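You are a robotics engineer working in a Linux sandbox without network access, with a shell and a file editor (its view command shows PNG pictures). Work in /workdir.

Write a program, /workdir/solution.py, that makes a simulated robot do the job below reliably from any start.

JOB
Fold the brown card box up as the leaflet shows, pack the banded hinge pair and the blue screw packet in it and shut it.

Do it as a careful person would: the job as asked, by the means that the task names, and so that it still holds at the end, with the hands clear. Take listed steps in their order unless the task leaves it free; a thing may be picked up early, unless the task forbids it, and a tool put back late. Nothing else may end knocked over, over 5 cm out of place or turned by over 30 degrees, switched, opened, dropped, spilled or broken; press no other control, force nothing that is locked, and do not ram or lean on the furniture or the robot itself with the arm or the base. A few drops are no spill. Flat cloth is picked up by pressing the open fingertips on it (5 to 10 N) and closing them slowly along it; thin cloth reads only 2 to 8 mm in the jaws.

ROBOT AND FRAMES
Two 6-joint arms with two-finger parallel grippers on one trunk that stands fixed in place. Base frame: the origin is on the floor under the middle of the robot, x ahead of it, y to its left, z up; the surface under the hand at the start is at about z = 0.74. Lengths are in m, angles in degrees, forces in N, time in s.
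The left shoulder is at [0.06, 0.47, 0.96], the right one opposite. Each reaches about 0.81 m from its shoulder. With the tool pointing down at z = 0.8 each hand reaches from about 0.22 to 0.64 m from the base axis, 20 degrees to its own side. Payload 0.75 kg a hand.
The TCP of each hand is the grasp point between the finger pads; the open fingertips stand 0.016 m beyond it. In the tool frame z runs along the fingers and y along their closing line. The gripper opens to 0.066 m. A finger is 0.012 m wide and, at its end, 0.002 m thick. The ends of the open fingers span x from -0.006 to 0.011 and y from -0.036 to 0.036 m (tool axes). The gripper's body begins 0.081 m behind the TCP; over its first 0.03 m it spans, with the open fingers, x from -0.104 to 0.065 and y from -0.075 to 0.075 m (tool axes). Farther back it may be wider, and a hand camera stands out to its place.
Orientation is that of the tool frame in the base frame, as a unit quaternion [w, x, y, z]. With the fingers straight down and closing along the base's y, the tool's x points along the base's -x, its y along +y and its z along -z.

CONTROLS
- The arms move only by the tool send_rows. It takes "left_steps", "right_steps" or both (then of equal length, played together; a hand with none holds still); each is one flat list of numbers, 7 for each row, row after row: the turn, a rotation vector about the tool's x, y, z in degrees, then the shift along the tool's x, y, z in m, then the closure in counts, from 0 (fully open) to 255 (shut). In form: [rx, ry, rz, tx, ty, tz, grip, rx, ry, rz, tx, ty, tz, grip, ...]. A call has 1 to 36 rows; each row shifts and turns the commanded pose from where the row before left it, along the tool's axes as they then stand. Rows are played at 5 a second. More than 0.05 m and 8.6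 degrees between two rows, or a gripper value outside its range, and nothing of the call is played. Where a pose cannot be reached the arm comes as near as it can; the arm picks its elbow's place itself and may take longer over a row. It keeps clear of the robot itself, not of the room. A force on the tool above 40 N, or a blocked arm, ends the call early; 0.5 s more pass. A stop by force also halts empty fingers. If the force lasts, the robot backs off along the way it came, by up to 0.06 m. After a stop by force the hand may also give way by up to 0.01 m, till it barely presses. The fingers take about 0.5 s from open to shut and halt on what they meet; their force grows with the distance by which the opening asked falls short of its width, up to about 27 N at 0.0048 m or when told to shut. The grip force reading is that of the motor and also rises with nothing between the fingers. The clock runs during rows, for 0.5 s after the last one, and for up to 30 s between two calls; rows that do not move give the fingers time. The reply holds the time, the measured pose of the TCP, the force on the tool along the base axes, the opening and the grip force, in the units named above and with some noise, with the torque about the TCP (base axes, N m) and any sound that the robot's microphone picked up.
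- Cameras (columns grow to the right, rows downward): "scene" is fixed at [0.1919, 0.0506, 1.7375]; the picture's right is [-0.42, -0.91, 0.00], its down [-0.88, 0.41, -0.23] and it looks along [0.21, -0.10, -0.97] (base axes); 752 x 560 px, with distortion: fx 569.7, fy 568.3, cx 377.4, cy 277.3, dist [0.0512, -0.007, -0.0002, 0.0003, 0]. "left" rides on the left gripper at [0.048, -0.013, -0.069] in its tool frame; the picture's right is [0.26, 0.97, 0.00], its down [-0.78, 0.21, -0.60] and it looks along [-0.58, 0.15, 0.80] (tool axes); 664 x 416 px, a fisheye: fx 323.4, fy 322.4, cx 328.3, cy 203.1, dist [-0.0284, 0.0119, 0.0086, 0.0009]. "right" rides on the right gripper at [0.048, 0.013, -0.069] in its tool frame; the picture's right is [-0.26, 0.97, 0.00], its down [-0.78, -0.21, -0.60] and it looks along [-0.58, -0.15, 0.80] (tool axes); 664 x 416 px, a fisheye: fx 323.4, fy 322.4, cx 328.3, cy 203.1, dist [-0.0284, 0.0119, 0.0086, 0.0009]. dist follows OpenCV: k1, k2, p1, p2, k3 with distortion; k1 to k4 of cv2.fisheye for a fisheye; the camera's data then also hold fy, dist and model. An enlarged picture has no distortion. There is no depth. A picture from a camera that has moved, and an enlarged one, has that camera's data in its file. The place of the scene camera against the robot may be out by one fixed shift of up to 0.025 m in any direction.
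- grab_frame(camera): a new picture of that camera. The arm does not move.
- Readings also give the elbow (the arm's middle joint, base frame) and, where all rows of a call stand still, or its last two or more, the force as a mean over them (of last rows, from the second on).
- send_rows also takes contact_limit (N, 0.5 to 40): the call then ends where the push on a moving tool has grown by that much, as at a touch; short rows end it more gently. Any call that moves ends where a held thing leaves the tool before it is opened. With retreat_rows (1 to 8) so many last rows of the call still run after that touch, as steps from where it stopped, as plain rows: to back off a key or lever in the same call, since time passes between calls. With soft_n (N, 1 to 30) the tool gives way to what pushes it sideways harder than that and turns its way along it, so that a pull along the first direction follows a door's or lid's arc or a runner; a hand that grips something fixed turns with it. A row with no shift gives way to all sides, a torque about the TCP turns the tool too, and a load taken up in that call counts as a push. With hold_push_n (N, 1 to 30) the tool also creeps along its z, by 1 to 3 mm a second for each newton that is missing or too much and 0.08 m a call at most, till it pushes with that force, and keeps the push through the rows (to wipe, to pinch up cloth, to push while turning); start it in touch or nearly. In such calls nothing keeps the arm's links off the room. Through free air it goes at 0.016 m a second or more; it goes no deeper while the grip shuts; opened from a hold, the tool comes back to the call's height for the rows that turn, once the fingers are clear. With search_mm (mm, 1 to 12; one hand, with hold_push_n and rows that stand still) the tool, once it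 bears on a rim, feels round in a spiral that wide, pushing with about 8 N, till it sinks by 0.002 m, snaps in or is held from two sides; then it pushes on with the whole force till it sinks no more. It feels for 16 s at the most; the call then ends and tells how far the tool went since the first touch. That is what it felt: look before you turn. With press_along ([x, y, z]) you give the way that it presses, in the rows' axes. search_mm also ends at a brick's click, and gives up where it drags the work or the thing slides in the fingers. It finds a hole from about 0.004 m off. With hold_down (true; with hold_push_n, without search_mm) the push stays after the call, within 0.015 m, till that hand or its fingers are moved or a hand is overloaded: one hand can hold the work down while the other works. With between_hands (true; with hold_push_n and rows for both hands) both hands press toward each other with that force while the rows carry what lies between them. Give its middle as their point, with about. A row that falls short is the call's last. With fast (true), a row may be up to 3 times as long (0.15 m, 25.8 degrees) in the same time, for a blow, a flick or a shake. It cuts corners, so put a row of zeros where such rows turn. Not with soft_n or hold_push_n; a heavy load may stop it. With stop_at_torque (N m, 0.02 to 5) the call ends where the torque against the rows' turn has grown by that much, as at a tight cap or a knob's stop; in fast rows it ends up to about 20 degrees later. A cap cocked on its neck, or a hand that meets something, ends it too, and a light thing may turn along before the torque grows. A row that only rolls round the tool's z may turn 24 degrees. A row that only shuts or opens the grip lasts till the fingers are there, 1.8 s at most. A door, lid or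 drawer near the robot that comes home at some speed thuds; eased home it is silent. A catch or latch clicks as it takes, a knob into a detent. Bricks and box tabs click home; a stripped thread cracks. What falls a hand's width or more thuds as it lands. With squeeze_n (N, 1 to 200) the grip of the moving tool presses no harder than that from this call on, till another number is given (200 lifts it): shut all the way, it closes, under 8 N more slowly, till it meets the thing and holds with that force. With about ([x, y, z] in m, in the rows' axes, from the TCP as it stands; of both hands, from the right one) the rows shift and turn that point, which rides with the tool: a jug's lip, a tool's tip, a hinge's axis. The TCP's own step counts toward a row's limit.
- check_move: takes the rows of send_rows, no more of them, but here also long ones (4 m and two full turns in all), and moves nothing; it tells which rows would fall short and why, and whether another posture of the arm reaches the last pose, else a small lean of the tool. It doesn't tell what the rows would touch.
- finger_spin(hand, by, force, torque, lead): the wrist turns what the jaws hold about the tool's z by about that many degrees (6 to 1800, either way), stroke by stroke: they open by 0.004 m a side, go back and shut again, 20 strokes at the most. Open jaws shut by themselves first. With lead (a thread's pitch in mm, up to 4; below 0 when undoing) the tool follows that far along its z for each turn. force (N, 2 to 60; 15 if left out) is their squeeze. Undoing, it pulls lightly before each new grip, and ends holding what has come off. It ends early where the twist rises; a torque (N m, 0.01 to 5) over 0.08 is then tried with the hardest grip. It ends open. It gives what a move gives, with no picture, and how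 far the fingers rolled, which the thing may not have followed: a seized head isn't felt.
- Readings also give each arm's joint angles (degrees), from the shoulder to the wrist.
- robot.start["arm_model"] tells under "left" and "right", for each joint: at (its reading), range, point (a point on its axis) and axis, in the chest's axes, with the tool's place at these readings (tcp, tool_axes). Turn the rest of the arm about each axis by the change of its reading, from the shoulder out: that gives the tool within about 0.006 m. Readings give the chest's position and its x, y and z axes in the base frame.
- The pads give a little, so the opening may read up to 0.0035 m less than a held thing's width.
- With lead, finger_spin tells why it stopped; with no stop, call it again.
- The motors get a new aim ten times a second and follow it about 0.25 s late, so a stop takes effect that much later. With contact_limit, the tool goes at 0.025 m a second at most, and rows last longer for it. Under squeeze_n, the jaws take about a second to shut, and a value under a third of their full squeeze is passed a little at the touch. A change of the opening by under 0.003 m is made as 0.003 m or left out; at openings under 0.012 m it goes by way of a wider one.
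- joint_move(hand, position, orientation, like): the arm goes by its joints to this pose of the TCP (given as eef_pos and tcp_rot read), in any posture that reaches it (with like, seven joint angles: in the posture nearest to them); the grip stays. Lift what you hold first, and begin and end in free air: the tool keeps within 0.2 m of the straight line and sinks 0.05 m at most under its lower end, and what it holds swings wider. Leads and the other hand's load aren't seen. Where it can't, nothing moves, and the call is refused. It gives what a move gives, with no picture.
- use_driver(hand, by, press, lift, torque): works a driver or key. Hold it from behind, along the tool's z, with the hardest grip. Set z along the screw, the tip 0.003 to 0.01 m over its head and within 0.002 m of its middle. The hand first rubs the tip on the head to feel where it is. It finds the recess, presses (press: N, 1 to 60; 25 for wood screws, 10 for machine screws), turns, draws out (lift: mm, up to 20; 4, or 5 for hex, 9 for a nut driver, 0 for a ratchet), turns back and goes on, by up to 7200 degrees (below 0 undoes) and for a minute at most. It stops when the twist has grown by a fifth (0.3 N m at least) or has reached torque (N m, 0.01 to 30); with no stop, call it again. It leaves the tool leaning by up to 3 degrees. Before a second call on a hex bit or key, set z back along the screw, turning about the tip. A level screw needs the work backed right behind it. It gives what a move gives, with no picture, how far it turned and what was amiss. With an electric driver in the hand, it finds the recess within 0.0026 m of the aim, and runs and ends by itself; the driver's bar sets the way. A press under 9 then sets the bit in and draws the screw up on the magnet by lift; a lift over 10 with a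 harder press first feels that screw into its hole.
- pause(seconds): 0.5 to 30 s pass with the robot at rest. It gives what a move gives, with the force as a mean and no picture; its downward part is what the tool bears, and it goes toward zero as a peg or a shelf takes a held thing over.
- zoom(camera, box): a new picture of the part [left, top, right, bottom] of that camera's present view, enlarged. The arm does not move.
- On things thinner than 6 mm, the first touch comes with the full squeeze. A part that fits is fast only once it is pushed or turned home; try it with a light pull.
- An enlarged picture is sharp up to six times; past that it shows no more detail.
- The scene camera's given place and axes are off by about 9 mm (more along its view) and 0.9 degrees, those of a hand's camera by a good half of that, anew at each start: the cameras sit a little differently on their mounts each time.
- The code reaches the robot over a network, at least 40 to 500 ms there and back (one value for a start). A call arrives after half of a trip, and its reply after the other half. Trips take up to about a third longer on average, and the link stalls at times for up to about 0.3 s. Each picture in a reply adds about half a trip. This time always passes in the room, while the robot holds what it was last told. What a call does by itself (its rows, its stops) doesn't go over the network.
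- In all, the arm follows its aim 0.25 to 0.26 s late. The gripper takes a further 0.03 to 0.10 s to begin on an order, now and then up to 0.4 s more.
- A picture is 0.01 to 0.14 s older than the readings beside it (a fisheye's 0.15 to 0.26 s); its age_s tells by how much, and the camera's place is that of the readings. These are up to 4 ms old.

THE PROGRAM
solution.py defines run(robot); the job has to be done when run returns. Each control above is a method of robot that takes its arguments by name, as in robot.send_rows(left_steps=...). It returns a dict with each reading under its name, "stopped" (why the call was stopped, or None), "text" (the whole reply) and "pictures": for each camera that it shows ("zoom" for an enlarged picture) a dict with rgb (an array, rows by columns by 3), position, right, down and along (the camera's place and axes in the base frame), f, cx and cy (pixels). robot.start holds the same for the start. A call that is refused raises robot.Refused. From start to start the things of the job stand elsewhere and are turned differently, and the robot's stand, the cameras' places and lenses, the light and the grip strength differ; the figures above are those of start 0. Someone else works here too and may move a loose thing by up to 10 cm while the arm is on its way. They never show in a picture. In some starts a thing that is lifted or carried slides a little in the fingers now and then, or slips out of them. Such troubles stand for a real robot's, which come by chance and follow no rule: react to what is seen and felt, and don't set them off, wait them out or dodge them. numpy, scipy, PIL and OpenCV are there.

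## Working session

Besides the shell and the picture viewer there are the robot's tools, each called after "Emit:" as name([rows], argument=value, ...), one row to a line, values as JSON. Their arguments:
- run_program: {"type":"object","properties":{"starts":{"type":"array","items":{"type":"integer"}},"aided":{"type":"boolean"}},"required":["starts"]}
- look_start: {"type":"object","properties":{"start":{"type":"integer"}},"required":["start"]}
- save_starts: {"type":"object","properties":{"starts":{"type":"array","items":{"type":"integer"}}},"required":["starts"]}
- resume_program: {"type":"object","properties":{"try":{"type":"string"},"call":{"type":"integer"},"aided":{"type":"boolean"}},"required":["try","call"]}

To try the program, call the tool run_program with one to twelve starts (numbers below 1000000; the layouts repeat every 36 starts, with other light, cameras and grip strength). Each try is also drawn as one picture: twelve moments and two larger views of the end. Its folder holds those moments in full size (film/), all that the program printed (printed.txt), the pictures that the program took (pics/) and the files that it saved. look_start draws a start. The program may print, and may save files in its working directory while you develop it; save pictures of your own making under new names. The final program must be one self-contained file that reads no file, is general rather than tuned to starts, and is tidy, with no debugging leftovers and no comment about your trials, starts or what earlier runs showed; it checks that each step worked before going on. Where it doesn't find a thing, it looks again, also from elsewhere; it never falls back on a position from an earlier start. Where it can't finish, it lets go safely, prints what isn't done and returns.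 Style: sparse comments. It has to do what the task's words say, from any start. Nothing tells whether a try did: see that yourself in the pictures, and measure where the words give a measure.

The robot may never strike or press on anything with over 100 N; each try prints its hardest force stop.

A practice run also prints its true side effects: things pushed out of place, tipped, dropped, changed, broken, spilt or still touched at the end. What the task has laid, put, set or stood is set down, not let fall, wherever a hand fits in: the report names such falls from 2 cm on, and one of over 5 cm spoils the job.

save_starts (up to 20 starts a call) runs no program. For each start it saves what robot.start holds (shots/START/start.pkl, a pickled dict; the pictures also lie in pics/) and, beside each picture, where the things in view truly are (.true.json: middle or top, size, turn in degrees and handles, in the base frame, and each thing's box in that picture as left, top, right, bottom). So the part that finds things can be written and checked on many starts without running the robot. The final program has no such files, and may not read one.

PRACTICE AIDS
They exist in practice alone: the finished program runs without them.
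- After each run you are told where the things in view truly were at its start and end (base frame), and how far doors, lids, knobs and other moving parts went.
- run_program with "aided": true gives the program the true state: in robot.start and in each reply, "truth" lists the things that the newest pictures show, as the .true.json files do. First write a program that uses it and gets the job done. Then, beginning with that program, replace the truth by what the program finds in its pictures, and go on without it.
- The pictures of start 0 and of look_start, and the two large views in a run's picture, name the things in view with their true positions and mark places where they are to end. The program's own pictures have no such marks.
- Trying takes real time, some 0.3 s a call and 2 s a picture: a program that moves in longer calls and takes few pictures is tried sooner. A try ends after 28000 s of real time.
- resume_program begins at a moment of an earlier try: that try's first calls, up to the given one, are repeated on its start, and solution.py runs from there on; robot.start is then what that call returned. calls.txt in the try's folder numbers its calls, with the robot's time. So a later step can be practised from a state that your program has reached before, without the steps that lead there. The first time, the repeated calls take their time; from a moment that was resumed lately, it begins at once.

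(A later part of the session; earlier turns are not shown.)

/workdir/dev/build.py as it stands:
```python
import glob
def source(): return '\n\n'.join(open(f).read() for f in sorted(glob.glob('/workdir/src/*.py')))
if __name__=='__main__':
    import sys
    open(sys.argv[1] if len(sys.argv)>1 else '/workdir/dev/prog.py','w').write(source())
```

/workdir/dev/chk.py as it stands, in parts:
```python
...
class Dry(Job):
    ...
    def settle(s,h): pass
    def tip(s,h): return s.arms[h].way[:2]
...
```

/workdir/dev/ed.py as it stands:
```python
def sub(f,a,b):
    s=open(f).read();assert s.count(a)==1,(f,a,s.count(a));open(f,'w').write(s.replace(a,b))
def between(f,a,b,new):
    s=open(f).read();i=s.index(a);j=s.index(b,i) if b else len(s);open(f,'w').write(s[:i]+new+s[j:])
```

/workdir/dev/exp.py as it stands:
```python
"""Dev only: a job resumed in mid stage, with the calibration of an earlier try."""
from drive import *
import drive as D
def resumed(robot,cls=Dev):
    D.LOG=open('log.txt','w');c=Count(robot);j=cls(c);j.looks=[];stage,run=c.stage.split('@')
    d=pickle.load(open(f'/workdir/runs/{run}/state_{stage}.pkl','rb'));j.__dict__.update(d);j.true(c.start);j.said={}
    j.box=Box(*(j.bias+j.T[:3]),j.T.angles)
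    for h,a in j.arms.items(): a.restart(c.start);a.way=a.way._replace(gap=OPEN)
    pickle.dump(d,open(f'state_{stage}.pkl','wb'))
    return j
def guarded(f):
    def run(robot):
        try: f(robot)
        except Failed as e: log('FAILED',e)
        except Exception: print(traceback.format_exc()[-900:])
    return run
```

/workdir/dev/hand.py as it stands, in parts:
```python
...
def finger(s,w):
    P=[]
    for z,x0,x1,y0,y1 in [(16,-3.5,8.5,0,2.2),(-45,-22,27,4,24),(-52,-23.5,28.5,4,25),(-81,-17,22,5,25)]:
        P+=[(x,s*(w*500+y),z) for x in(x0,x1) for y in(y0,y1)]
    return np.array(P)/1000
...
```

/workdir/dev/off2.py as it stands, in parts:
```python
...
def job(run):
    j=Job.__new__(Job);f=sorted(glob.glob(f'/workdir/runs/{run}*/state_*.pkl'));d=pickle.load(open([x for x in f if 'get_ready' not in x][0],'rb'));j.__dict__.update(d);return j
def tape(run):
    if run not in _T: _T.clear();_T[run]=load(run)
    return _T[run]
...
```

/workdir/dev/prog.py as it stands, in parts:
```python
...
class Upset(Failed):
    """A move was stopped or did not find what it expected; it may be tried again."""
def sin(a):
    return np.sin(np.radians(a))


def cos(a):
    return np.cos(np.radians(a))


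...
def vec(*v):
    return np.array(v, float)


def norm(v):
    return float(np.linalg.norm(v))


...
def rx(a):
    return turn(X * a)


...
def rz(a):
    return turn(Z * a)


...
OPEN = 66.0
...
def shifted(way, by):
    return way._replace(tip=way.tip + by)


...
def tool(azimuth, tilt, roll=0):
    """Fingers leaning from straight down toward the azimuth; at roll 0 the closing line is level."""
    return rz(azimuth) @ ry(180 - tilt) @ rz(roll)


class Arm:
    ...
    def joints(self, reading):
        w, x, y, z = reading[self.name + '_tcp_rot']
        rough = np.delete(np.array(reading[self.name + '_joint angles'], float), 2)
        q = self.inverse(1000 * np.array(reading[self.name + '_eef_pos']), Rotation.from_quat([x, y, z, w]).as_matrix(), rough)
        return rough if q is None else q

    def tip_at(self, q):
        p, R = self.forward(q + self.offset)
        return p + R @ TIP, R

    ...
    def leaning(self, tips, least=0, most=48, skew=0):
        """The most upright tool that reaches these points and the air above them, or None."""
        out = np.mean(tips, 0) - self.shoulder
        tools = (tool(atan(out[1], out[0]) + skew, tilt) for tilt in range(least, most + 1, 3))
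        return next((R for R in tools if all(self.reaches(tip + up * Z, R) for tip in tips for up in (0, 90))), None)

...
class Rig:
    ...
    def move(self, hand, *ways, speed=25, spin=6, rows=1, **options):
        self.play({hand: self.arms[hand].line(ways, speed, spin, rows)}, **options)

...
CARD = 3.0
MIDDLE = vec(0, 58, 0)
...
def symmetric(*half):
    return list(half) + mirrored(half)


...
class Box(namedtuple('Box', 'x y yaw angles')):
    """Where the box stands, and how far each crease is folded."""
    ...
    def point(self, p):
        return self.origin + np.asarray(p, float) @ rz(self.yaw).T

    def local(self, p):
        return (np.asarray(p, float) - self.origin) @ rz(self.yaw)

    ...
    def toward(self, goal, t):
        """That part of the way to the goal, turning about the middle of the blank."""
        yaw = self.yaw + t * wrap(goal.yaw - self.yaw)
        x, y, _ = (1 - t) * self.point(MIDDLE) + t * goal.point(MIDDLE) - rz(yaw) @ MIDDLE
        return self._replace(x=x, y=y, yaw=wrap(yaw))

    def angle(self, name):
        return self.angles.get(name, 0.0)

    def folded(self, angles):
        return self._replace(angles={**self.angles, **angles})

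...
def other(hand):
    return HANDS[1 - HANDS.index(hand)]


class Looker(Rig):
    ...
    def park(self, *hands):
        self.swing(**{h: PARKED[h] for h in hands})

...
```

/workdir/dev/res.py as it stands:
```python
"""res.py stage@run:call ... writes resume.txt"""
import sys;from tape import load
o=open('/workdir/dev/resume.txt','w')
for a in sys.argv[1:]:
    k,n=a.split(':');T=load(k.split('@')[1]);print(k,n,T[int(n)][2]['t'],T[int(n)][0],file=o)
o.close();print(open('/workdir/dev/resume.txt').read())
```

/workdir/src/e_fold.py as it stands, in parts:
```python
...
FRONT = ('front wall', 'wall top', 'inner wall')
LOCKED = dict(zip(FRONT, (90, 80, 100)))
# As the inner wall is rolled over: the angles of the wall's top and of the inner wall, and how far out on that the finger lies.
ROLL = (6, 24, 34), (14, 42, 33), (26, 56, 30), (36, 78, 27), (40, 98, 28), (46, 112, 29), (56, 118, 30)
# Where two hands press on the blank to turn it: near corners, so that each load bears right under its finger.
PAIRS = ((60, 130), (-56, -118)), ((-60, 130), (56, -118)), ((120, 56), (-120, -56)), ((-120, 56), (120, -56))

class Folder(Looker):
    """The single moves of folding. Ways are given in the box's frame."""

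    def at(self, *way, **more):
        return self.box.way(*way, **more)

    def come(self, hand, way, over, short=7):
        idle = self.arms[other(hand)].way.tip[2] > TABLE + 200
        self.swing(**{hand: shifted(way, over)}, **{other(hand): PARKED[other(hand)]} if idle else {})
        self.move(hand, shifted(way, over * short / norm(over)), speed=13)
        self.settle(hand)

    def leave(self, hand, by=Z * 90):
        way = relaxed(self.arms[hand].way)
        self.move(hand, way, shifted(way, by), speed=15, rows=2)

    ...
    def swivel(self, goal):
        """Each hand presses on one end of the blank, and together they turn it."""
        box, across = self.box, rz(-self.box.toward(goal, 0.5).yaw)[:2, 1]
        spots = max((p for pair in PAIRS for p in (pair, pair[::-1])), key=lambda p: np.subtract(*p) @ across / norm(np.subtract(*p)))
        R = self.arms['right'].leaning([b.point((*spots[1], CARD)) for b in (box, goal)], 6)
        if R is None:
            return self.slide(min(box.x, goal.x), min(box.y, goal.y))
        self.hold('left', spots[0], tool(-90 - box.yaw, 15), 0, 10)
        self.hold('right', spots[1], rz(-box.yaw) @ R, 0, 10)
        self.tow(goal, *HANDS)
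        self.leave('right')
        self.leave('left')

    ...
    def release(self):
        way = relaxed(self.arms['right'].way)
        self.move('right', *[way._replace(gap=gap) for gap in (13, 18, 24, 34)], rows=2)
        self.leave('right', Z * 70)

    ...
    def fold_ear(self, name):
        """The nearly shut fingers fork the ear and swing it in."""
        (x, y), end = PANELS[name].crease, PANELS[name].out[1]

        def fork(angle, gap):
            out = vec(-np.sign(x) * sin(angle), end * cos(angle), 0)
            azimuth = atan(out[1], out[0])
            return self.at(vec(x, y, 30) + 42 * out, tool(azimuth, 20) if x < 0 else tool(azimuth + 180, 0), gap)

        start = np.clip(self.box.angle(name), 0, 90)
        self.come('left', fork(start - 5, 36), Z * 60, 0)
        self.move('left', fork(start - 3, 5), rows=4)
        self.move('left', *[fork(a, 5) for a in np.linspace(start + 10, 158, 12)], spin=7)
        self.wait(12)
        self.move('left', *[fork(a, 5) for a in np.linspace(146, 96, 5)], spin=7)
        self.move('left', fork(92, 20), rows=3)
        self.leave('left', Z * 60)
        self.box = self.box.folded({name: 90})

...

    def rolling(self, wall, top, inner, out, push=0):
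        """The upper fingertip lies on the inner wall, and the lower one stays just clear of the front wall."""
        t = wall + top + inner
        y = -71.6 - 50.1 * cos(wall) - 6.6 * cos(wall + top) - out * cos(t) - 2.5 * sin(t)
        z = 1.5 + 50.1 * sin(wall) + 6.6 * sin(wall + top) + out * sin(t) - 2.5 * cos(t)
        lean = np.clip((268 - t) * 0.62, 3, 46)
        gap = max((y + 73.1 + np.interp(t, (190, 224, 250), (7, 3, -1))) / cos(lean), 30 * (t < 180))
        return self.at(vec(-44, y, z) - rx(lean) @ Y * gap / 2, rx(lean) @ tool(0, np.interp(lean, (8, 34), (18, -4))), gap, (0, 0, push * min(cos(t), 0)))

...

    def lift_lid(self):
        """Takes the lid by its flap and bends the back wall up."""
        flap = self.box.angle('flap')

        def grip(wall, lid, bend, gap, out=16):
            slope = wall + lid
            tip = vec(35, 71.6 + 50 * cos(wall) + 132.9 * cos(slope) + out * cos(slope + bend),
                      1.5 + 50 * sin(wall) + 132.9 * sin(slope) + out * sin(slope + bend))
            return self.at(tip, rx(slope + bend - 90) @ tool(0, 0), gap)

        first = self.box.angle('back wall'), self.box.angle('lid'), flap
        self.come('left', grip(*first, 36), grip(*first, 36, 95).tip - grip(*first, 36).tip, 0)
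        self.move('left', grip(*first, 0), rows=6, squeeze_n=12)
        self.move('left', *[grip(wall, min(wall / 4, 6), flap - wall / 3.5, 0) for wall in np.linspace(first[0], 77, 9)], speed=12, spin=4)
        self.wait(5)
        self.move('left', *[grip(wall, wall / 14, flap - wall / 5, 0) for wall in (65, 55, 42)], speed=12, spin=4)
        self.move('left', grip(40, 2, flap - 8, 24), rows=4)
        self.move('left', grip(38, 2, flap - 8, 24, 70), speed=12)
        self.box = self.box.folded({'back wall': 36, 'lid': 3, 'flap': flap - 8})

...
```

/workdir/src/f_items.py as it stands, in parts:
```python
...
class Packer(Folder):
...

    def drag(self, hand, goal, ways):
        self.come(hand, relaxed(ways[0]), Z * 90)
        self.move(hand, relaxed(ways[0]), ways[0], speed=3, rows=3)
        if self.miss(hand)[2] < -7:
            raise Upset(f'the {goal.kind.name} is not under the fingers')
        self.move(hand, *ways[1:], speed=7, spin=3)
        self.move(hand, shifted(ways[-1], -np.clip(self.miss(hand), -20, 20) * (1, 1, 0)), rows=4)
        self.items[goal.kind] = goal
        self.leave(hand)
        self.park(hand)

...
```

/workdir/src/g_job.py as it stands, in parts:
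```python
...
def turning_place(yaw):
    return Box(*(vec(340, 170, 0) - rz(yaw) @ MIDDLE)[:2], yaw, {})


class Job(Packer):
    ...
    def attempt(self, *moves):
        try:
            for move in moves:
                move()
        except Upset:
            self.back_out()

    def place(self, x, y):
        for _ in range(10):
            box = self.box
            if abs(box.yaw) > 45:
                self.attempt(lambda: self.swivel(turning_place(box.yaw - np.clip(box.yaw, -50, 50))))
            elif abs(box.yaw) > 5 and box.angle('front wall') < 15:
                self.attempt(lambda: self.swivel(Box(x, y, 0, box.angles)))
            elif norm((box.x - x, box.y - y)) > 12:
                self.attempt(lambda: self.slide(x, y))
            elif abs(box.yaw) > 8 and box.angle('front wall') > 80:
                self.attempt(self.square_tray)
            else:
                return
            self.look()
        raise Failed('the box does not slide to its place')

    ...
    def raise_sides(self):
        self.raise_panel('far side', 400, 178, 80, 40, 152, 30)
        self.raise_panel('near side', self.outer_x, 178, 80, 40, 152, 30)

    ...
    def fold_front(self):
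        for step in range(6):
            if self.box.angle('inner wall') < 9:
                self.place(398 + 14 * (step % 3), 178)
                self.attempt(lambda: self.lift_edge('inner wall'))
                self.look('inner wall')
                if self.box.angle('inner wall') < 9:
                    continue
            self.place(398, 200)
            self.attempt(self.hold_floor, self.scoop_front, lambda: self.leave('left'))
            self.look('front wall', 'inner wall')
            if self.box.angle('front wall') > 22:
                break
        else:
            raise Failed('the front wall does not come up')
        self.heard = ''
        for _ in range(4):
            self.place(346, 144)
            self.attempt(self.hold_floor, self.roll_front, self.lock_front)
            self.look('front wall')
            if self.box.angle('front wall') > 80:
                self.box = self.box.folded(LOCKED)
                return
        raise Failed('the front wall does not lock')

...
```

```bash
cd /workdir/dev; grep -h 'out of reach' ../runs/053_start5/log.txt | cut -c1-330 | head -3; python - <<'E'
from off2 import *
T=tape('053_start5');j=job('053_start5')
for n in (63,87,103):
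    r=T[n][2];print([l for l in r['text'].split('\n') if 'reach' in l])
    for h in HANDS: print(h,np.array(r[h+'_eef_pos'])*1000,r[h+'_joint angles'],j.arms[h].tip_at(j.arms[h].joints(r))[1][:,2],j.arms[h].tip_at(j.arms[h].joints(r))[1][:,0])
E
grep -B8 -A6 'blocked' ../runs/053_start12/log.txt | cut -c1-260; cat lay.py | head -30
```

```text
63 tow/to |l e[0,0,0] F[6,3,6] w0/25 |r e[0,0,0] F[-7,-13,13] w0/24 @329,214,-149.5 !left hand out of reach, approached as far as the arm can: row 25 (row 25: the arm would meet the robot's body; short by 0.007 m an !UPSET a hand fell short
87 hold/mo |r e[0,0,0] F[2,3,8] w0/25 @328,211,-149.5 !right hand out of reach, approached as far as the arm can: row 5 (row 5: the arm would meet the robot's body; short by 0.005 m and !UPSET a hand fell short
103 hold/mo |r e[0,0,0] F[1,2,4] w0/25 @326,210,-148.7 !right hand out of reach, approached as far as the arm can: row 4 (row 4: the arm would meet the robot's body; short by 0.004 m and !UPSET a hand fell short
["left hand out of reach, approached as far as the arm can: row 25 (row 25: the arm would meet the robot's body; short by 0.007 m and 0.0 degrees)"]
left [254.4 332.6 761.1] [23.3, 12.7, 0.0, 149.7, 50.0, 18.7, -113.8] [ 0.  -0.3 -1. ] [-0.   1.  -0.3]
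right [346.3  74.3 760.3] [62.0, 61.8, 0.0, 46.2, 1.0, 61.3, -3.0] [ 0.1  0.2 -1. ] [-0.5 -0.9 -0.2]
["right hand out of reach, approached as far as the arm can: row 5 (row 5: the arm would meet the robot's body; short by 0.005 m and 1.0 degrees)"]
left [401.9 321.4 760.7] [15.7, 27.0, 0.0, 118.3, 26.1, 34.9, -95.4] [ 0.  -0.3 -1. ] [ 0.   1.  -0.3]
right [253.1 101.1 759.4] [71.3, 63.3, 0.0, 42.7, 0.1, 68.3, 1.4] [ 0.   0.1 -1. ] [-0.4 -0.9 -0.1]
["right hand out of reach, approached as far as the arm can: row 4 (row 4: the arm would meet the robot's body; short by 0.004 m and 0.0 degrees)"]
left [399.8 321.4 760.6] [15.7, 26.7, 0.0, 119.0, 27.1, 34.4, -96.2] [ 0.  -0.3 -1. ] [-0.   1.  -0.3]
right [253.5 100.4 760. ] [71.2, 62.8, 0.0, 43.8, 0.3, 67.4, 1.4] [ 0.   0.1 -1. ] [-0.4 -0.9 -0.1]
634 find/st |r e[-1,0,-2] F[-5,-6,-1] w66/0 @341,44,-2.5
FIND 635 screw [608.   35.5  88. ] [ 2.  -1.5] 1 z751 tilt0
DRAG to [572  -8  88] tool z [ 0.5 -0.4 -0.8] clear 40 40 left
636 drag/sw |l e[-2,0,-2] F[-3,3,1] w18/0 @341,44,-2.4
637 drag/mo |l e[0,-1,0] F[-6,5,1] w18/0 @341,44,-2.4
638 drag/mo |l e[1,-1,1] F[3,-2,10] w18/0 @341,44,-2.4
639 drag/mo |l e[8,9,1] F[0,4,10] w18/0 @341,44,-2.4
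640 drag/mo |l e[10,11,1] F[2,4,9] w18/0 @341,44,-2.4
641 drag/mo |l e[0,0,0] F[4,-4,0] w18/0 @341,44,-2.4 !left hand out of reach, approached as far as the arm can: row 7 (row 7: the arm would meet the other arm; short by 0.014 m and 0.0 !row 8 (left hand): the arm was blocked (hand on the other arm); the comman
ATTEMPT stopped in row 8 (left hand): the arm was blocked (hand on the other arm); the commanded pose is now the measured one
642 back_out/mo |l e[-1,1,-1] F[-1,1,1] w30/0 @341,44,-2.4
643 back_out/mo |l e[-7,8,-47] F[18,-17,-9] w30/0 @341,44,-2.4
644 back_out/mo |l e[0,0,0] F[1,0,1] w30/0 @341,44,-2.4 !row 4 (left hand): the arm was blocked (hand on the other arm); the commanded pose is now the measured one !UPSET row 4 (left hand): the arm was blocked (hand on t
645 back_out/mo |r e[0,0,0] F[-2,-2,-1] w66/0 @341,44,-2.4
646 back_out/mo |r e[1,1,4] F[4,5,0] w66/0 @341,44,-2.5
647 back_out/mo |r e[1,-2,-3] F[-7,-6,-2] w66/0 @341,44,-2.5
648 look/st |l e[-1,1,-4] F[3,-1,0] w66/0 |r e[2,0,0] F[3,4,1] w66/0 @341,44,-2.0
LOOK 651 t1638 [1.7 2.  0.3]  agree 0.86
652 find/st |r e[-3,-1,-2] F[-7,-7,-2] w66/0 @341,44,-2.5
import sys;sys.path.insert(0,'/workdir/dev')
from boxm import *
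import glob
def things(st):
    T={}
    for f in glob.glob(f'/workdir/shots/{st}/pics/*.true.json'):
        d=json.load(open(f));d=d if isinstance(d,list) else d.get('things',d)
        for t in d: T[t['name']]=t
    return T
if __name__=='__main__':
  ims=[]
  for st in range(36):
    T=things(st);S=pickle.load(open(f'/workdir/shots/{st}/start.pkl','rb'))
    im=np.full((260,380,3),255,np.uint8);f=lambda P:np.array([[ (0.65-p[1])*330,(0.85-p[0])*330] for p in P]).astype(np.int32)
    bc,bR,yaw=true_box(list(T.values()))
    for n,p in PAN.items(): cv2.polylines(im,[f([bc+bR@[x/1000,y/1000,0] for x,y in p[3]])],True,(30,90,160),1)
    for n,t in T.items():
        if n.startswith('brown') or 'size' not in t or 'centre' not in t: continue
        R=rz(t['yaw']);s=np.array(t['size'])/2;c=np.array(t['centre'])
        col={'banded hinge pair':(0,150,0),'blue screw packet':(255,0,0),'leaflet':(0,0,255)}.get(n,(120,120,120))
        cv2.polylines(im,[f([c+R@(s*[a,b,0]) for a,b in((1,1),(1,-1),(-1,-1),(-1,1))])],True,col,1)
    r=T.get('steel rod')
    if r and r['centre'][1]>-.5: x,y,_=r['centre'];cv2.polylines(im,[f([(x-.21,-.6),(x-.21,y+.73),(.9,y+.73)])],False,(0,0,0),1)
    for h in SG: cv2.circle(im,tuple(f([S[h+'_eef_pos']])[0]),3,(255,0,255),-1)
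    cv2.drawMarker(im,tuple(f([(0.38,0.0)])[0]),(0,0,0),0,8)
    cv2.putText(im,f'{st} {bc[0]:.2f} {bc[1]:.2f} {yaw:.0f}',(3,14),0,.45,(0,0,0),1);cv2.rectangle(im,(0,0),(379,259),(200,200,200));ims.append(im)
  cv2.imwrite('/tmp/a.png',np.vstack([np.hstack(ims[i:i+5]+[ims[0]*0]*(5-len(ims[i:i+5]))) for i in range(0,36,5)]))
```

```bash
cd /workdir/dev; python lay.py; cp /tmp/a.png /tmp/lay.png
```

```text
(no output)
```

View /tmp/lay.png

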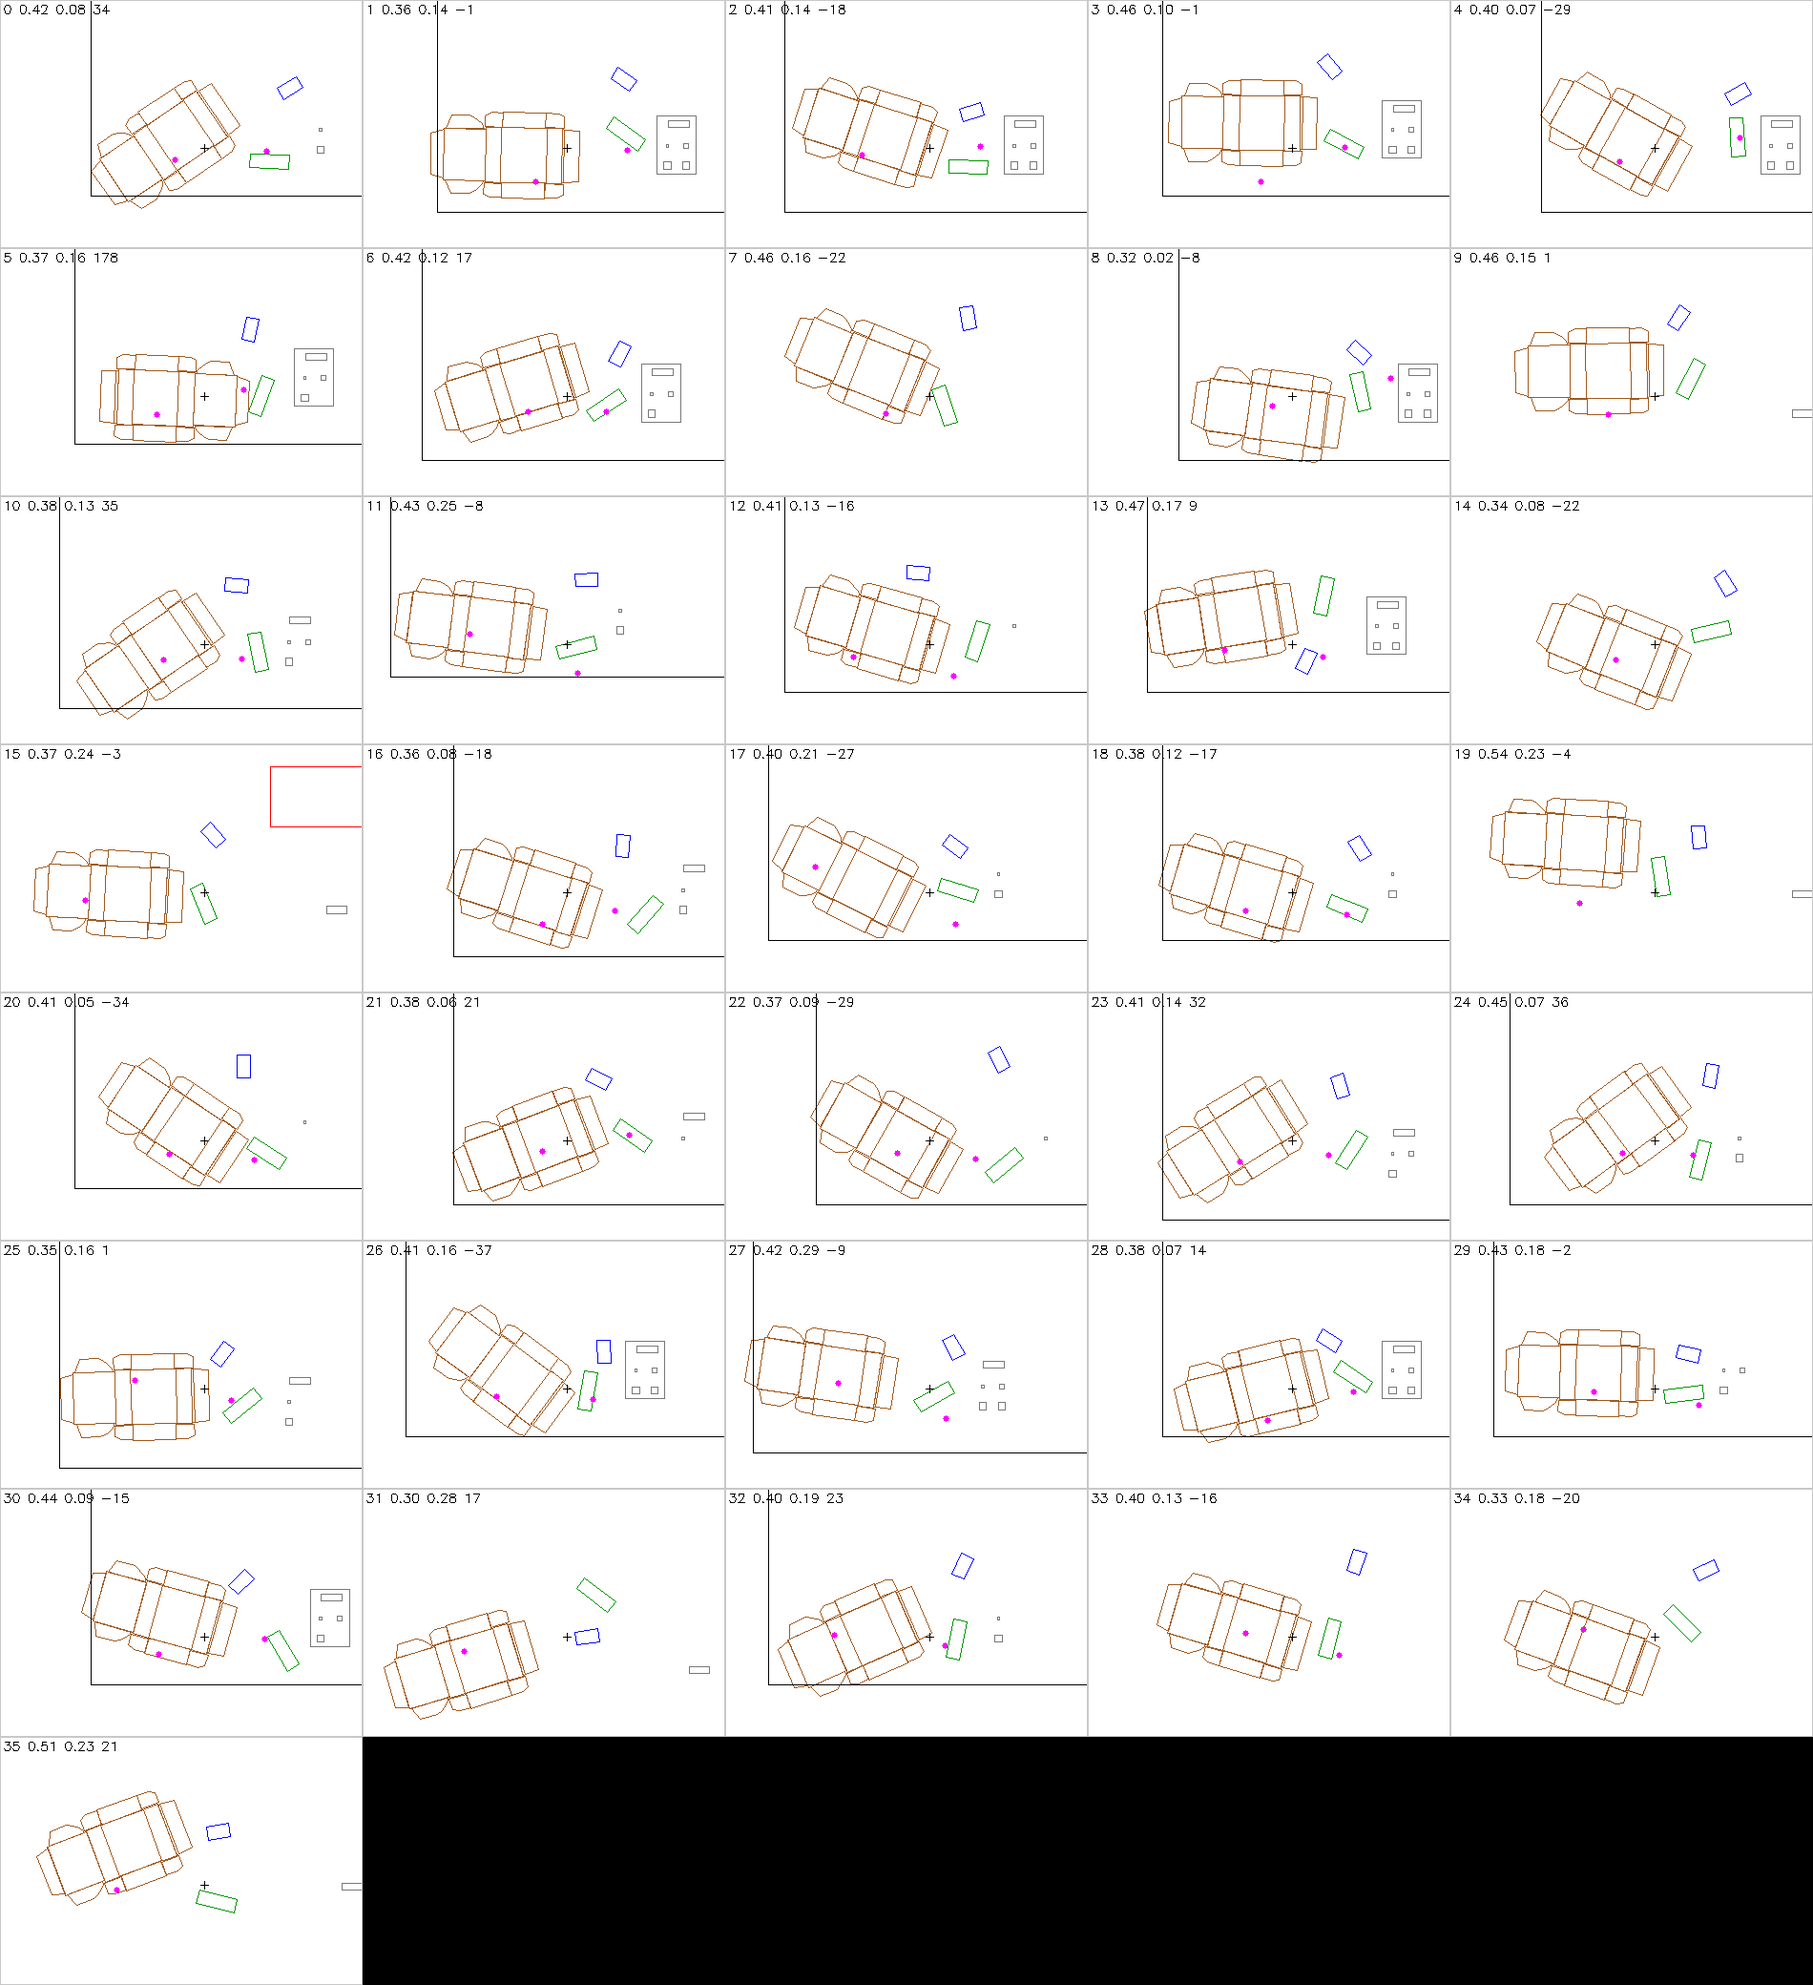

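```bash
cd /workdir/dev; python - <<'E'
import cv2,numpy as np
a=cv2.imread('../shots/5/pics/000_scene.png');b=cv2.imread('../runs/053_start5/map.png');b=cv2.resize(b,(int(b.shape[1]*560/b.shape[0]),560));cv2.imwrite('/tmp/a.png',np.hstack([a,b]))
E
```

```text
(no output)
```

View /tmp/a.png

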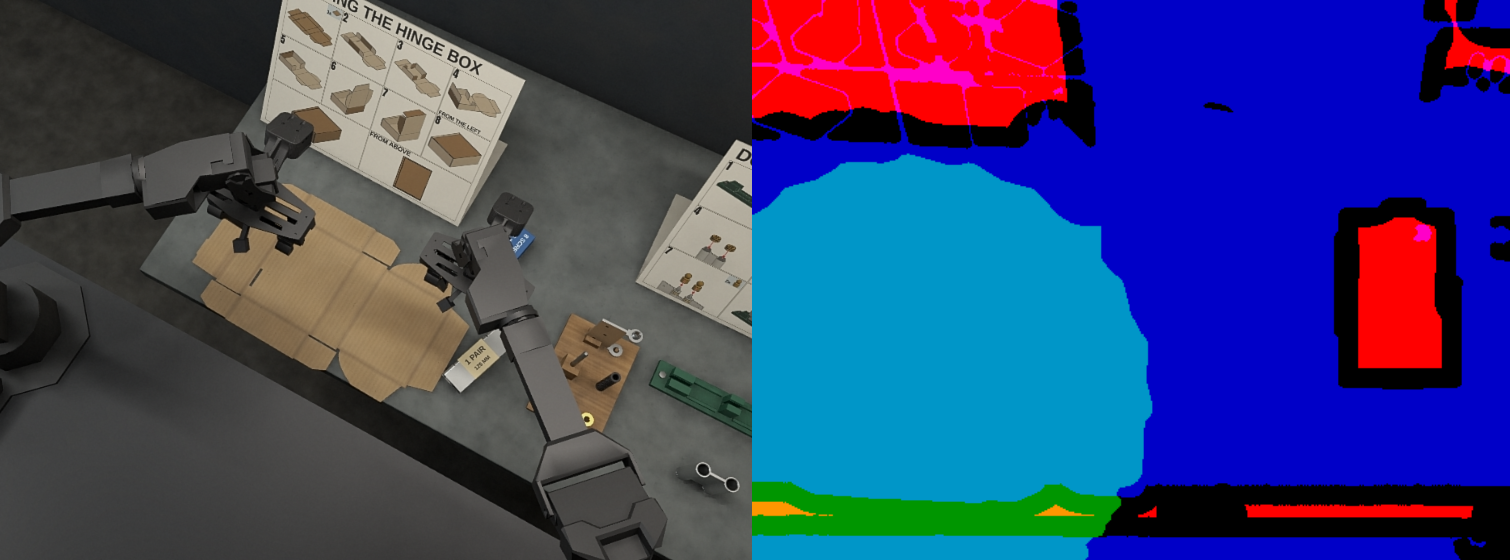

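```bash
cd /workdir/dev; cat > t25.py <<'E'
from aid2 import *
S=vec(*symmetric((60,130),(56,-118),(120,56),(120,-56),(112,220)))
def tp(yaw,x=350): return Box(*(vec(x,170,0)-rz(yaw)@MIDDLE)[:2],yaw,{})
def best(box,goal,S):
    P=np.array([box.toward(goal,t).point(np.c_[S,0*S[:,0]]) for t in np.linspace(0,1,5)])
    sc=lambda i,j: min((P[:,i,1]-P[:,j,1]).min(),240)-3*max(290-P[:,[i,j],0].min(),0)-max(np.linalg.norm(P[:,j,:2]-(60,-470),axis=1).max()-680,0)
    i,j=max(product(range(len(S)),repeat=2),key=lambda p:sc(*p))
    print('%.0f>%.0f'%(box.yaw,goal.yaw),S[i],S[j],'sep %.0f'%(P[:,i,1]-P[:,j,1]).min(),'xL',P[:,i,0].round(),'xR',P[:,j,0].round(),'dR %.0f'%np.linalg.norm(P[:,j,:2]-(60,-470),axis=1).max())
for sg in(1,-1):
  for st in (45,36):
    b=Box(373,156,sg*178,{})
    while abs(b.yaw)>45: g=tp(b.yaw-sg*st);best(b,g,S);b=g
    best(b,Box(400,178,0,{}),S);print()
E
python t25.py
```

```text
178>133 [  56. -118.] [-112.  220.] sep 344 xL [321. 352. 383. 413. 441.] xR [477. 438. 395. 351. 308.] dR 580
133>88 [120. -56.] [-120.   56.] sep 236 xL [352. 384. 415. 443. 468.] xR [433. 415. 394. 371. 348.] dR 668
88>43 [120.  56.] [-120.  -56.] sep 244 xL [356. 379. 402. 422. 439.] xR [460. 433. 404. 372. 340.] dR 653
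43>0 [ 60. 130.] [ -56. -118.] sep 248 xL [345. 375. 404. 433. 460.] xR [429. 409. 387. 365. 344.] dR 601

178>142 [  56. -118.] [-112.  220.] sep 344 xL [321. 344. 368. 392. 414.] xR [477. 445. 410. 375. 339.] dR 580
142>106 [120. -56.] [-120.   56.] sep 236 xL [326. 352. 377. 403. 427.] xR [446. 433. 419. 403. 385.] dR 686
106>70 [120.  56.] [-120.   56.] sep 226 xL [319. 337. 356. 375. 393.] xR [385. 367. 348. 329. 311.] dR 618
70>34 [ 60. 130.] [-120.  -56.] sep 233 xL [303. 316. 330. 345. 359.] xR [416. 392. 366. 340. 314.] dR 604
34>0 [ 60. 130.] [ -56. -118.] sep 248 xL [359. 386. 411. 436. 460.] xR [402. 388. 373. 358. 344.] dR 601

-178>-133 [-120.  -56.] [ 60. 130.] sep 192 xL [491. 459. 424. 387. 348.] xR [318. 327. 338. 350. 362.] dR 625
-133>-88 [-120.   56.] [112. 220.] sep 226 xL [430. 411. 390. 367. 344.] xR [392. 429. 463. 492. 516.] dR 702
-88>-43 [-112.  220.] [120.  56.] sep 238 xL [508. 482. 451. 416. 379.] xR [352. 376. 398. 418. 436.] dR 672
-43>0 [-112.  220.] [  56. -118.] sep 338 xL [379. 354. 330. 308. 288.] xR [271. 316. 363. 410. 456.] dR 662

-178>-142 [ -56. -118.] [ 60. 130.] sep 252 xL [425. 390. 355. 320. 286.] xR [318. 324. 331. 339. 347.] dR 617
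-142>-106 [-120.   56.] [112. 220.] sep 268 xL [443. 430. 415. 399. 381.] xR [361. 392. 422. 449. 475.] dR 640
-106>-70 [-120.   56.] [120.  56.] sep 226 xL [381. 363. 344. 325. 307.] xR [315. 333. 352. 371. 389.] dR 621
-70>-34 [-112.  220.] [120.  56.] sep 266 xL [464. 437. 409. 379. 348.] xR [389. 406. 422. 436. 448.] dR 691
-34>0 [112. 220.] [  56. -118.] sep 249 xL [533. 533. 529. 522. 512.] xR [298. 337. 377. 417. 456.] dR 662
```

```bash
cd /workdir/dev; python - <<'E'
from ed import *
f='../src/e_fold.py'
between(f,"# Where two hands press","\n\nclass Folder","""# Where two hands may press on the blank to turn it: near corners, so that each load bears right under its finger.
SPOTS = vec(*symmetric((60, 130, CARD), (56, -118, CARD), (120, 56, CARD), (120, -56, CARD), (112, 220, CARD)))
""".replace(', CARD)',')').replace("vec(*symmetric(","symmetric(").replace("220)))","220))"))
between(f,"        box, across = self.box,","        if R is None:\n            return self.slide","""        box = self.box

        def merit(spots):
            left, right = (np.array([box.toward(goal, t).point((*spot, 0)) for t in (0, 0.5, 1)]) for spot in spots)
            too_near, too_far = 285 - min(*left[:, 0], *right[:, 0]), max(map(norm, right - self.arms['right'].shoulder)) - 715
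            return min(*(left - right)[:, 1], 240) - 3 * max(too_near, 0) - max(too_far, 0) - 0.3 * norm(np.mean(spots, 0))

        spots = max(product(SPOTS, SPOTS), key=merit)
        R = self.arms['right'].leaning([b.point((*spots[1], CARD)) for b in (box, goal)], 6)
""")
between(f,"        self.move('left', *[fork(a, 5) for a in np.linspace(146, 96, 5)]","        self.leave('left', Z * 60)","""        rest = 95 if end > 0 else 86
        self.move('left', *[fork(a, 5) for a in np.linspace(146, rest, 5)], spin=7)
        if end > 0:
            self.move('left', fork(rest, 0), rows=5, squeeze_n=12)
            self.move('left', shifted(fork(rest, 0), -7 * Z)._replace(force=-3 * Z), fork(rest, 0)._replace(tip=fork(rest, 0).tip - 5 * Z), rows=4)
        self.move('left', shifted(fork(rest - 3, 20), -5 * Z * (end > 0)), rows=3)
""")
between(f,"    def rolling(","    def lift_lid","""    def rolling(self, wall, top, inner, out, push=0, clear=1):
        \"\"\"The upper fingertip lies on the inner wall, and the lower one stays just clear of the front wall.\"\"\"
        t = wall + top + inner
        y = -71.6 - 50.1 * cos(wall) - 6.6 * cos(wall + top) - out * cos(t) - 2.5 * sin(t)
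        z = 1.5 + 50.1 * sin(wall) + 6.6 * sin(wall + top) + out * sin(t) - 2.5 * cos(t)
        lean = np.clip((268 - t) * 0.62, 3, 46)
        gap = max((y + 73.1 + np.interp(t, (190, 224, 250), (7 * clear, 3 * clear, -1))) / cos(lean), 30 * (t < 180))
        return self.at(vec(-44, y, z) - rx(lean) @ Y * gap / 2, over_front(lean), gap, (0, 0, push * min(cos(t), 0)))

    def roll_front(self):
        \"\"\"Stands the front wall up and rolls the inner wall over it.\"\"\"
        wall, top, inner = map(self.box.angle, FRONT)
        self.come('right', self.rolling(max(wall - 24, 15), top, inner, 30), vec(0, -25, 45), 0)
        self.move('right', *[self.rolling(a, top + 1, inner + 2, 32) for a in np.linspace(wall - 10, 85, 6)], speed=7)
        self.box = self.box.folded(SPRUNG)
        for stage in ROLL:
            self.move('right', self.rolling(87 + 2 * (stage[0] > 30), *stage, 6), speed=3, spin=3, squeeze_n=200)

    def roll_again(self):
        \"\"\"Once rolled, the inner wall hangs over: the lower finger has to stand the front wall up.\"\"\"
        def behind(wall):
            return self.at(vec(-44, -71.6 - 28 * cos(wall) - 2 * sin(wall), 1.5 + 28 * sin(wall) - 2 * cos(wall)) + rx(50) @ Y * OPEN / 2,
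                           over_front(50), OPEN)

        self.come('right', behind(25), vec(0, -45, 40), 0)
        self.move('right', *map(behind, (45, 65, 86)), speed=4)
        for top, inner, out in ROLL[2:]:
            self.move('right', self.rolling(88, top, inner, out + 4, 6, 0), speed=3, spin=3, squeeze_n=200)

    def pinch_front(self):
        \"\"\"Pinches the two walls together low down, where that leaves the ridge free.\"\"\"
        def astride(z, gap):
            return self.at((-44, -73.3 + max(gap, 11) / 2, z), over_front(3), gap)

        self.move('right', astride(28, 21), astride(17, 21), speed=2, rows=3, squeeze_n=9)
        self.move('right', astride(17, 0), rows=6)
        if self.gap('right') < 4:
            raise Upset('the front wall is not in the pinch')

    def lock_front(self):
        \"\"\"The flat side of the left fingers presses on the ridge until the tabs snap into their slots.

        Easing the pinch lets the ridge sink, and easing the press lets tabs that have landed short slide on.\"\"\"
        pinch = self.arms['right'].way
        self.leave('left', 40 * Z)
        self.box = self.box._replace(y=self.box.y + self.box.local(self.tip('right')[0])[1] + 69)
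        way = self.at((46, -84, 60), tool(-90, 70), 0)
        self.move('left', shifted(way, vec(0, 55, 14)), shifted(way, 9 * Z), speed=12)
        self.settle('left')
        self.move('left', way, speed=3)
        for force, squeeze in (30, 9), (33, 16), (36, 6), (38, 25), (40, 9):
            self.move('left', shifted(way, -4 * Z)._replace(force=-force * Z), rows=9)
            if 'click' not in self.heard:
                self.move('right', *[pinch._replace(gap=gap) for gap in (14, 14, 0, 0)], rows=4, squeeze_n=squeeze)
            self.move('left', way, rows=5)
            if 'click' in self.heard:
                self.box = self.box.folded(LOCKED)
                break
        self.move('left', shifted(way, 10 * Z), shifted(way, vec(0, 55, 25)), speed=12, rows=2)
        self.leave('left', vec(0, 40, 60))
        self.release()

""")
sub(f,"LOCKED = dict(zip(FRONT, (90, 80, 100)))","SPRUNG, LOCKED = dict(zip(FRONT, (55, 40, 65))), dict(zip(FRONT, (90, 80, 100)))")
sub(f,"\n\nclass Folder","""

def over_front(lean):
    \"\"\"The right hand astride the front wall; it also leans to the side, away from where its wrist would lock.\"\"\"
    return rx(lean) @ tool(0, np.interp(lean, (8, 34), (18, -4)))


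class Folder""")
f='../src/g_job.py'
sub(f,"vec(340, 170, 0)","vec(350, 170, 0)")
sub(f,"np.clip(box.yaw, -50, 50)","np.clip(box.yaw, -40, 40)")
sub(f,"for _ in range(10):\n            box = self.box","for _ in range(12):\n            box = self.box")
sub(f,"400, 178, 80, 40, 152, 30","400, 178, 80, 40, 158, 30")
sub(f,"178, 80, 40, 152, 30","178, 80, 40, 158, 30")
sub(f,"            self.attempt(self.hold_floor, self.roll_front, self.lock_front)","""            roll = self.roll_again if self.box.angle('inner wall') > 45 else self.roll_front
            self.attempt(self.hold_floor, roll, self.pinch_front, self.lock_front)""")
sub(f,"        self.heard = ''\n","        self.close_front()\n\n    def close_front(self):\n        self.heard = ''\n")
f='../src/f_items.py'
sub(f,"    def drag(self, hand, goal, ways):\n","    def drag(self, hand, goal, ways):\n        self.park(other(hand))\n")
E
python build.py; python chk.py 405 raise_sides fold_ears fold_front; B=373,156,178 python chk.py 405 raise_sides; python res.py fold_front@053_start3:357 fold_front@053_start8:374 fold_front@053_start11:371
cat > ../solution.py <<'E'
import sys;sys.path.insert(0,'/workdir/dev')
from exp import *
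@guarded
def run(robot):
    j=resumed(robot);j.box=j.box.folded(SPRUNG);j.close_front()
E
```

```text
## raise_sides 5
let_go 873 ['l jump -15']
let_go 873 ['l jump -15']
## fold_ears 268
fold_ear 931 ['hands 22eye/rail']
## fold_front 402
scoop_front 949 ['r rod 17arm']
scoop_front 950 ['r rod 15arm']
roll_front 968 ['r rod 4rail']
roll_front 968 ['r rod 5rail']
roll_front 969 ['r rod 14arm']
lock_front 1003 ['hands 21rail/rail']
lock_front 1005 ['hands 21rail/rail']
lock_front 1007 ['hands 21rail/rail']
lock_front 1009 ['hands 21rail/rail']
lock_front 1010 ['hands 21rail/rail']
lock_front 1007 ['hands 21rail/rail']
lock_front 1009 ['hands 21rail/rail']
lock_front 1010 ['hands 21rail/rail']
lock_front 1007 ['hands 21rail/rail']
lock_front 1009 ['hands 21rail/rail']
lock_front 1010 ['hands 21rail/rail']
lock_front 1007 ['hands 21rail/rail']
lock_front 1009 ['hands 21rail/rail']
lock_front 1010 ['hands 21rail/rail']
lock_front 1007 ['hands 21rail/rail']
lock_front 1009 ['hands 21rail/rail']
lock_front 1010 ['hands 21rail/rail']
lock_front 1014 ['hands 21rail/rail']
## raise_sides 5
let_go 873 ['l jump -15']
let_go 873 ['l jump -15']Traceback (most recent call last):
  File "/workdir/dev/res.py", line 5, in <module>
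    k,n=a.split(':');T=load(k.split('@')[1]);print(k,n,T[int(n)][2]['t'],T[int(n)][0],file=o)
                                                       ~~~~~~~~~~~~^^^^^
KeyError: 't'
```

```bash
cd /workdir/dev; python - <<'E'
from ed import *
f='../src/e_fold.py'
sub(f,"self.rolling(max(wall - 24, 15), top, inner, 30), vec(0, -25, 45), 0)","self.rolling(max(wall - 23, 15), top, inner, 28), vec(0, -6, 62), 0)")
sub('res.py',"T[int(n)][2]['t']","next(r[2]['t'] for r in T[int(n)::-1] if 't' in r[2])")
E
python build.py; python chk.py 405 raise_sides fold_ears fold_front | grep roll; python res.py fold_front@053_start3:354 fold_front@053_start8:371 fold_front@053_start11:368; sed -n '354,358p' ../runs/053_start3/calls.txt | cut -c1-100
```

```text
roll_front 968 ['r rod 11rail']
roll_front 968 ['r rod 9arm']
roll_front 969 ['r rod 14arm']
fold_front@053_start3 354 948.5 send_rows
fold_front@053_start8 371 1040.4 send_rows
fold_front@053_start11 368 1048.1 send_rows

354 948.5 s send_rows
355 948.6 s zoom
356 948.7 s grab_frame
357 948.9 s grab_frame
358 953.0 s send_rows
```

Emit:
resume_program(try="053_start3", call=354, aided=true)

```text
start 3: the program ran to its end; ended at 1012 s after 28 calls; force stops 0; side effects: none; picture: runs/054_start3/film.png
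truly, at the start (base frame, m): brown card box middle [0.46, 0.097, 0.741], turned -1.0 degrees; banded hinge pair middle [0.392, -0.164, 0.749], turned -118.0 degrees; brown card box inside top [0.46, 0.099, 0.743], turned -1.0 degrees; blue screw packet middle [0.638, -0.119, 0.751], turned -139.0 degrees; steel rod middle [0.437, -0.318, 0.809], turned -90.0 degrees; brass finial middle [0.374, -0.318, 0.769], turned -90.0 degrees; brown card box inner wall middle [0.458, -0.056, 0.741], turned to -0.0 degrees (shut 90.0, open 0.0); lugged wing middle [0.505, -0.354, 0.805], turned 90.0 degrees; brown card box wall top middle [0.458, -0.028, 0.741], turned to -0.0 degrees (shut 90.0, open 0.0); black coil spring middle [0.437, -0.378, 0.791], turned -90.0 degrees; brown card box left front ear middle [0.347, 0.001, 0.741], turned to -0.0 degrees (shut 90.0, open 0.0); parts board middle [0.439, -0.348, 0.765], turned -90.0 degrees; brown card box front wall middle [0.459, 0.001, 0.741], turned to -0.0 degrees (shut 90.0, open 0.0); brass tension collar middle [0.374, -0.378, 0.755], turned -90.0 degrees; brown card box left side middle [0.348, 0.098, 0.741], turned to -0.0 degrees (shut 90.0, open 0.0); brown card box right front ear middle [0.57, -0.001, 0.741], turned to -0.0 degrees (shut 90.0, open 0.0)
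truly, at the end (base frame, m): brown card box middle [0.347, 0.149, 0.742], turned -4.0 degrees; banded hinge pair middle [0.392, -0.164, 0.749], turned -118.0 degrees; brown card box inside top [0.347, 0.15, 0.743], turned -4.0 degrees; blue screw packet middle [0.638, -0.119, 0.751], turned -139.0 degrees; brown card box wall top middle [0.343, 0.08, 0.792], turned to 78.2 degrees (shut 90.0, open 0.0); brown card box lid flap middle [0.366, 0.423, 0.741], turned to -0.0 degrees (shut 90.0, open 0.0); brown card box front wall middle [0.343, 0.077, 0.767], turned to 89.6 degrees (shut 90.0, open 0.0); brown card box inner wall middle [0.343, 0.084, 0.768], turned to 100.8 degrees (shut 90.0, open 0.0); brown card box left front ear middle [0.285, 0.084, 0.767], turned to 89.6 degrees (shut 90.0, open 0.0); brown card box left lid wing middle [0.26, 0.346, 0.742], turned to 0.3 degrees (shut 90.0, open 0.0); brown card box lid middle [0.36, 0.336, 0.741], turned to 0.1 degrees (shut 90.0, open 0.0); brown card box left side middle [0.261, 0.154, 0.767], turned to 88.8 degrees (shut 90.0, open 0.0); brown card box right lid wing middle [0.461, 0.333, 0.742], turned to 0.2 degrees (shut 90.0, open 0.0); steel rod middle [0.437, -0.318, 0.809], turned -90.0 degrees; brown card box right side middle [0.434, 0.143, 0.767], turned to 88.8 degrees (shut 90.0, open 0.0); brass finial middle [0.374, -0.318, 0.769], turned -90.0 degrees
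truly, parts that move: brown card box inner wall turns from 90 (shut) to 0 (open) degrees: -0 at the start, -0 to 124.6 on the way, 100.8 at the end; brown card box wall top turns from 90 (shut) to 0 (open) degrees: -0 at the start, -0.4 to 79.6 on the way, 78.2 at the end; brown card box left front ear turns from 90 (shut) to 0 (open) degrees: -0 at the start, -26.9 to 149.5 on the way, 89.6 at the end; brown card box front wall turns from 90 (shut) to 0 (open) degrees: -0 at the start, -0.3 to 91.5 on the way, 89.6 at the end; brown card box left side turns from 90 (shut) to 0 (open) degrees: -0 at the start, -0 to 145.7 on the way, 88.8 at the end; brown card box right front ear turns from 90 (shut) to 0 (open) degrees: -0 at the start, -27.9 to 157.3 on the way, 89.6 at the end; brown card box left lid wing turns from 90 (shut) to 0 (open) degrees: 0 at the start, 0 to 0.3 on the way, 0.3 at the end; brown card box lid flap turns from 90 (shut) to 0 (open) degrees: 0 at the start, 0 to 0 on the way, -0 at the end
```

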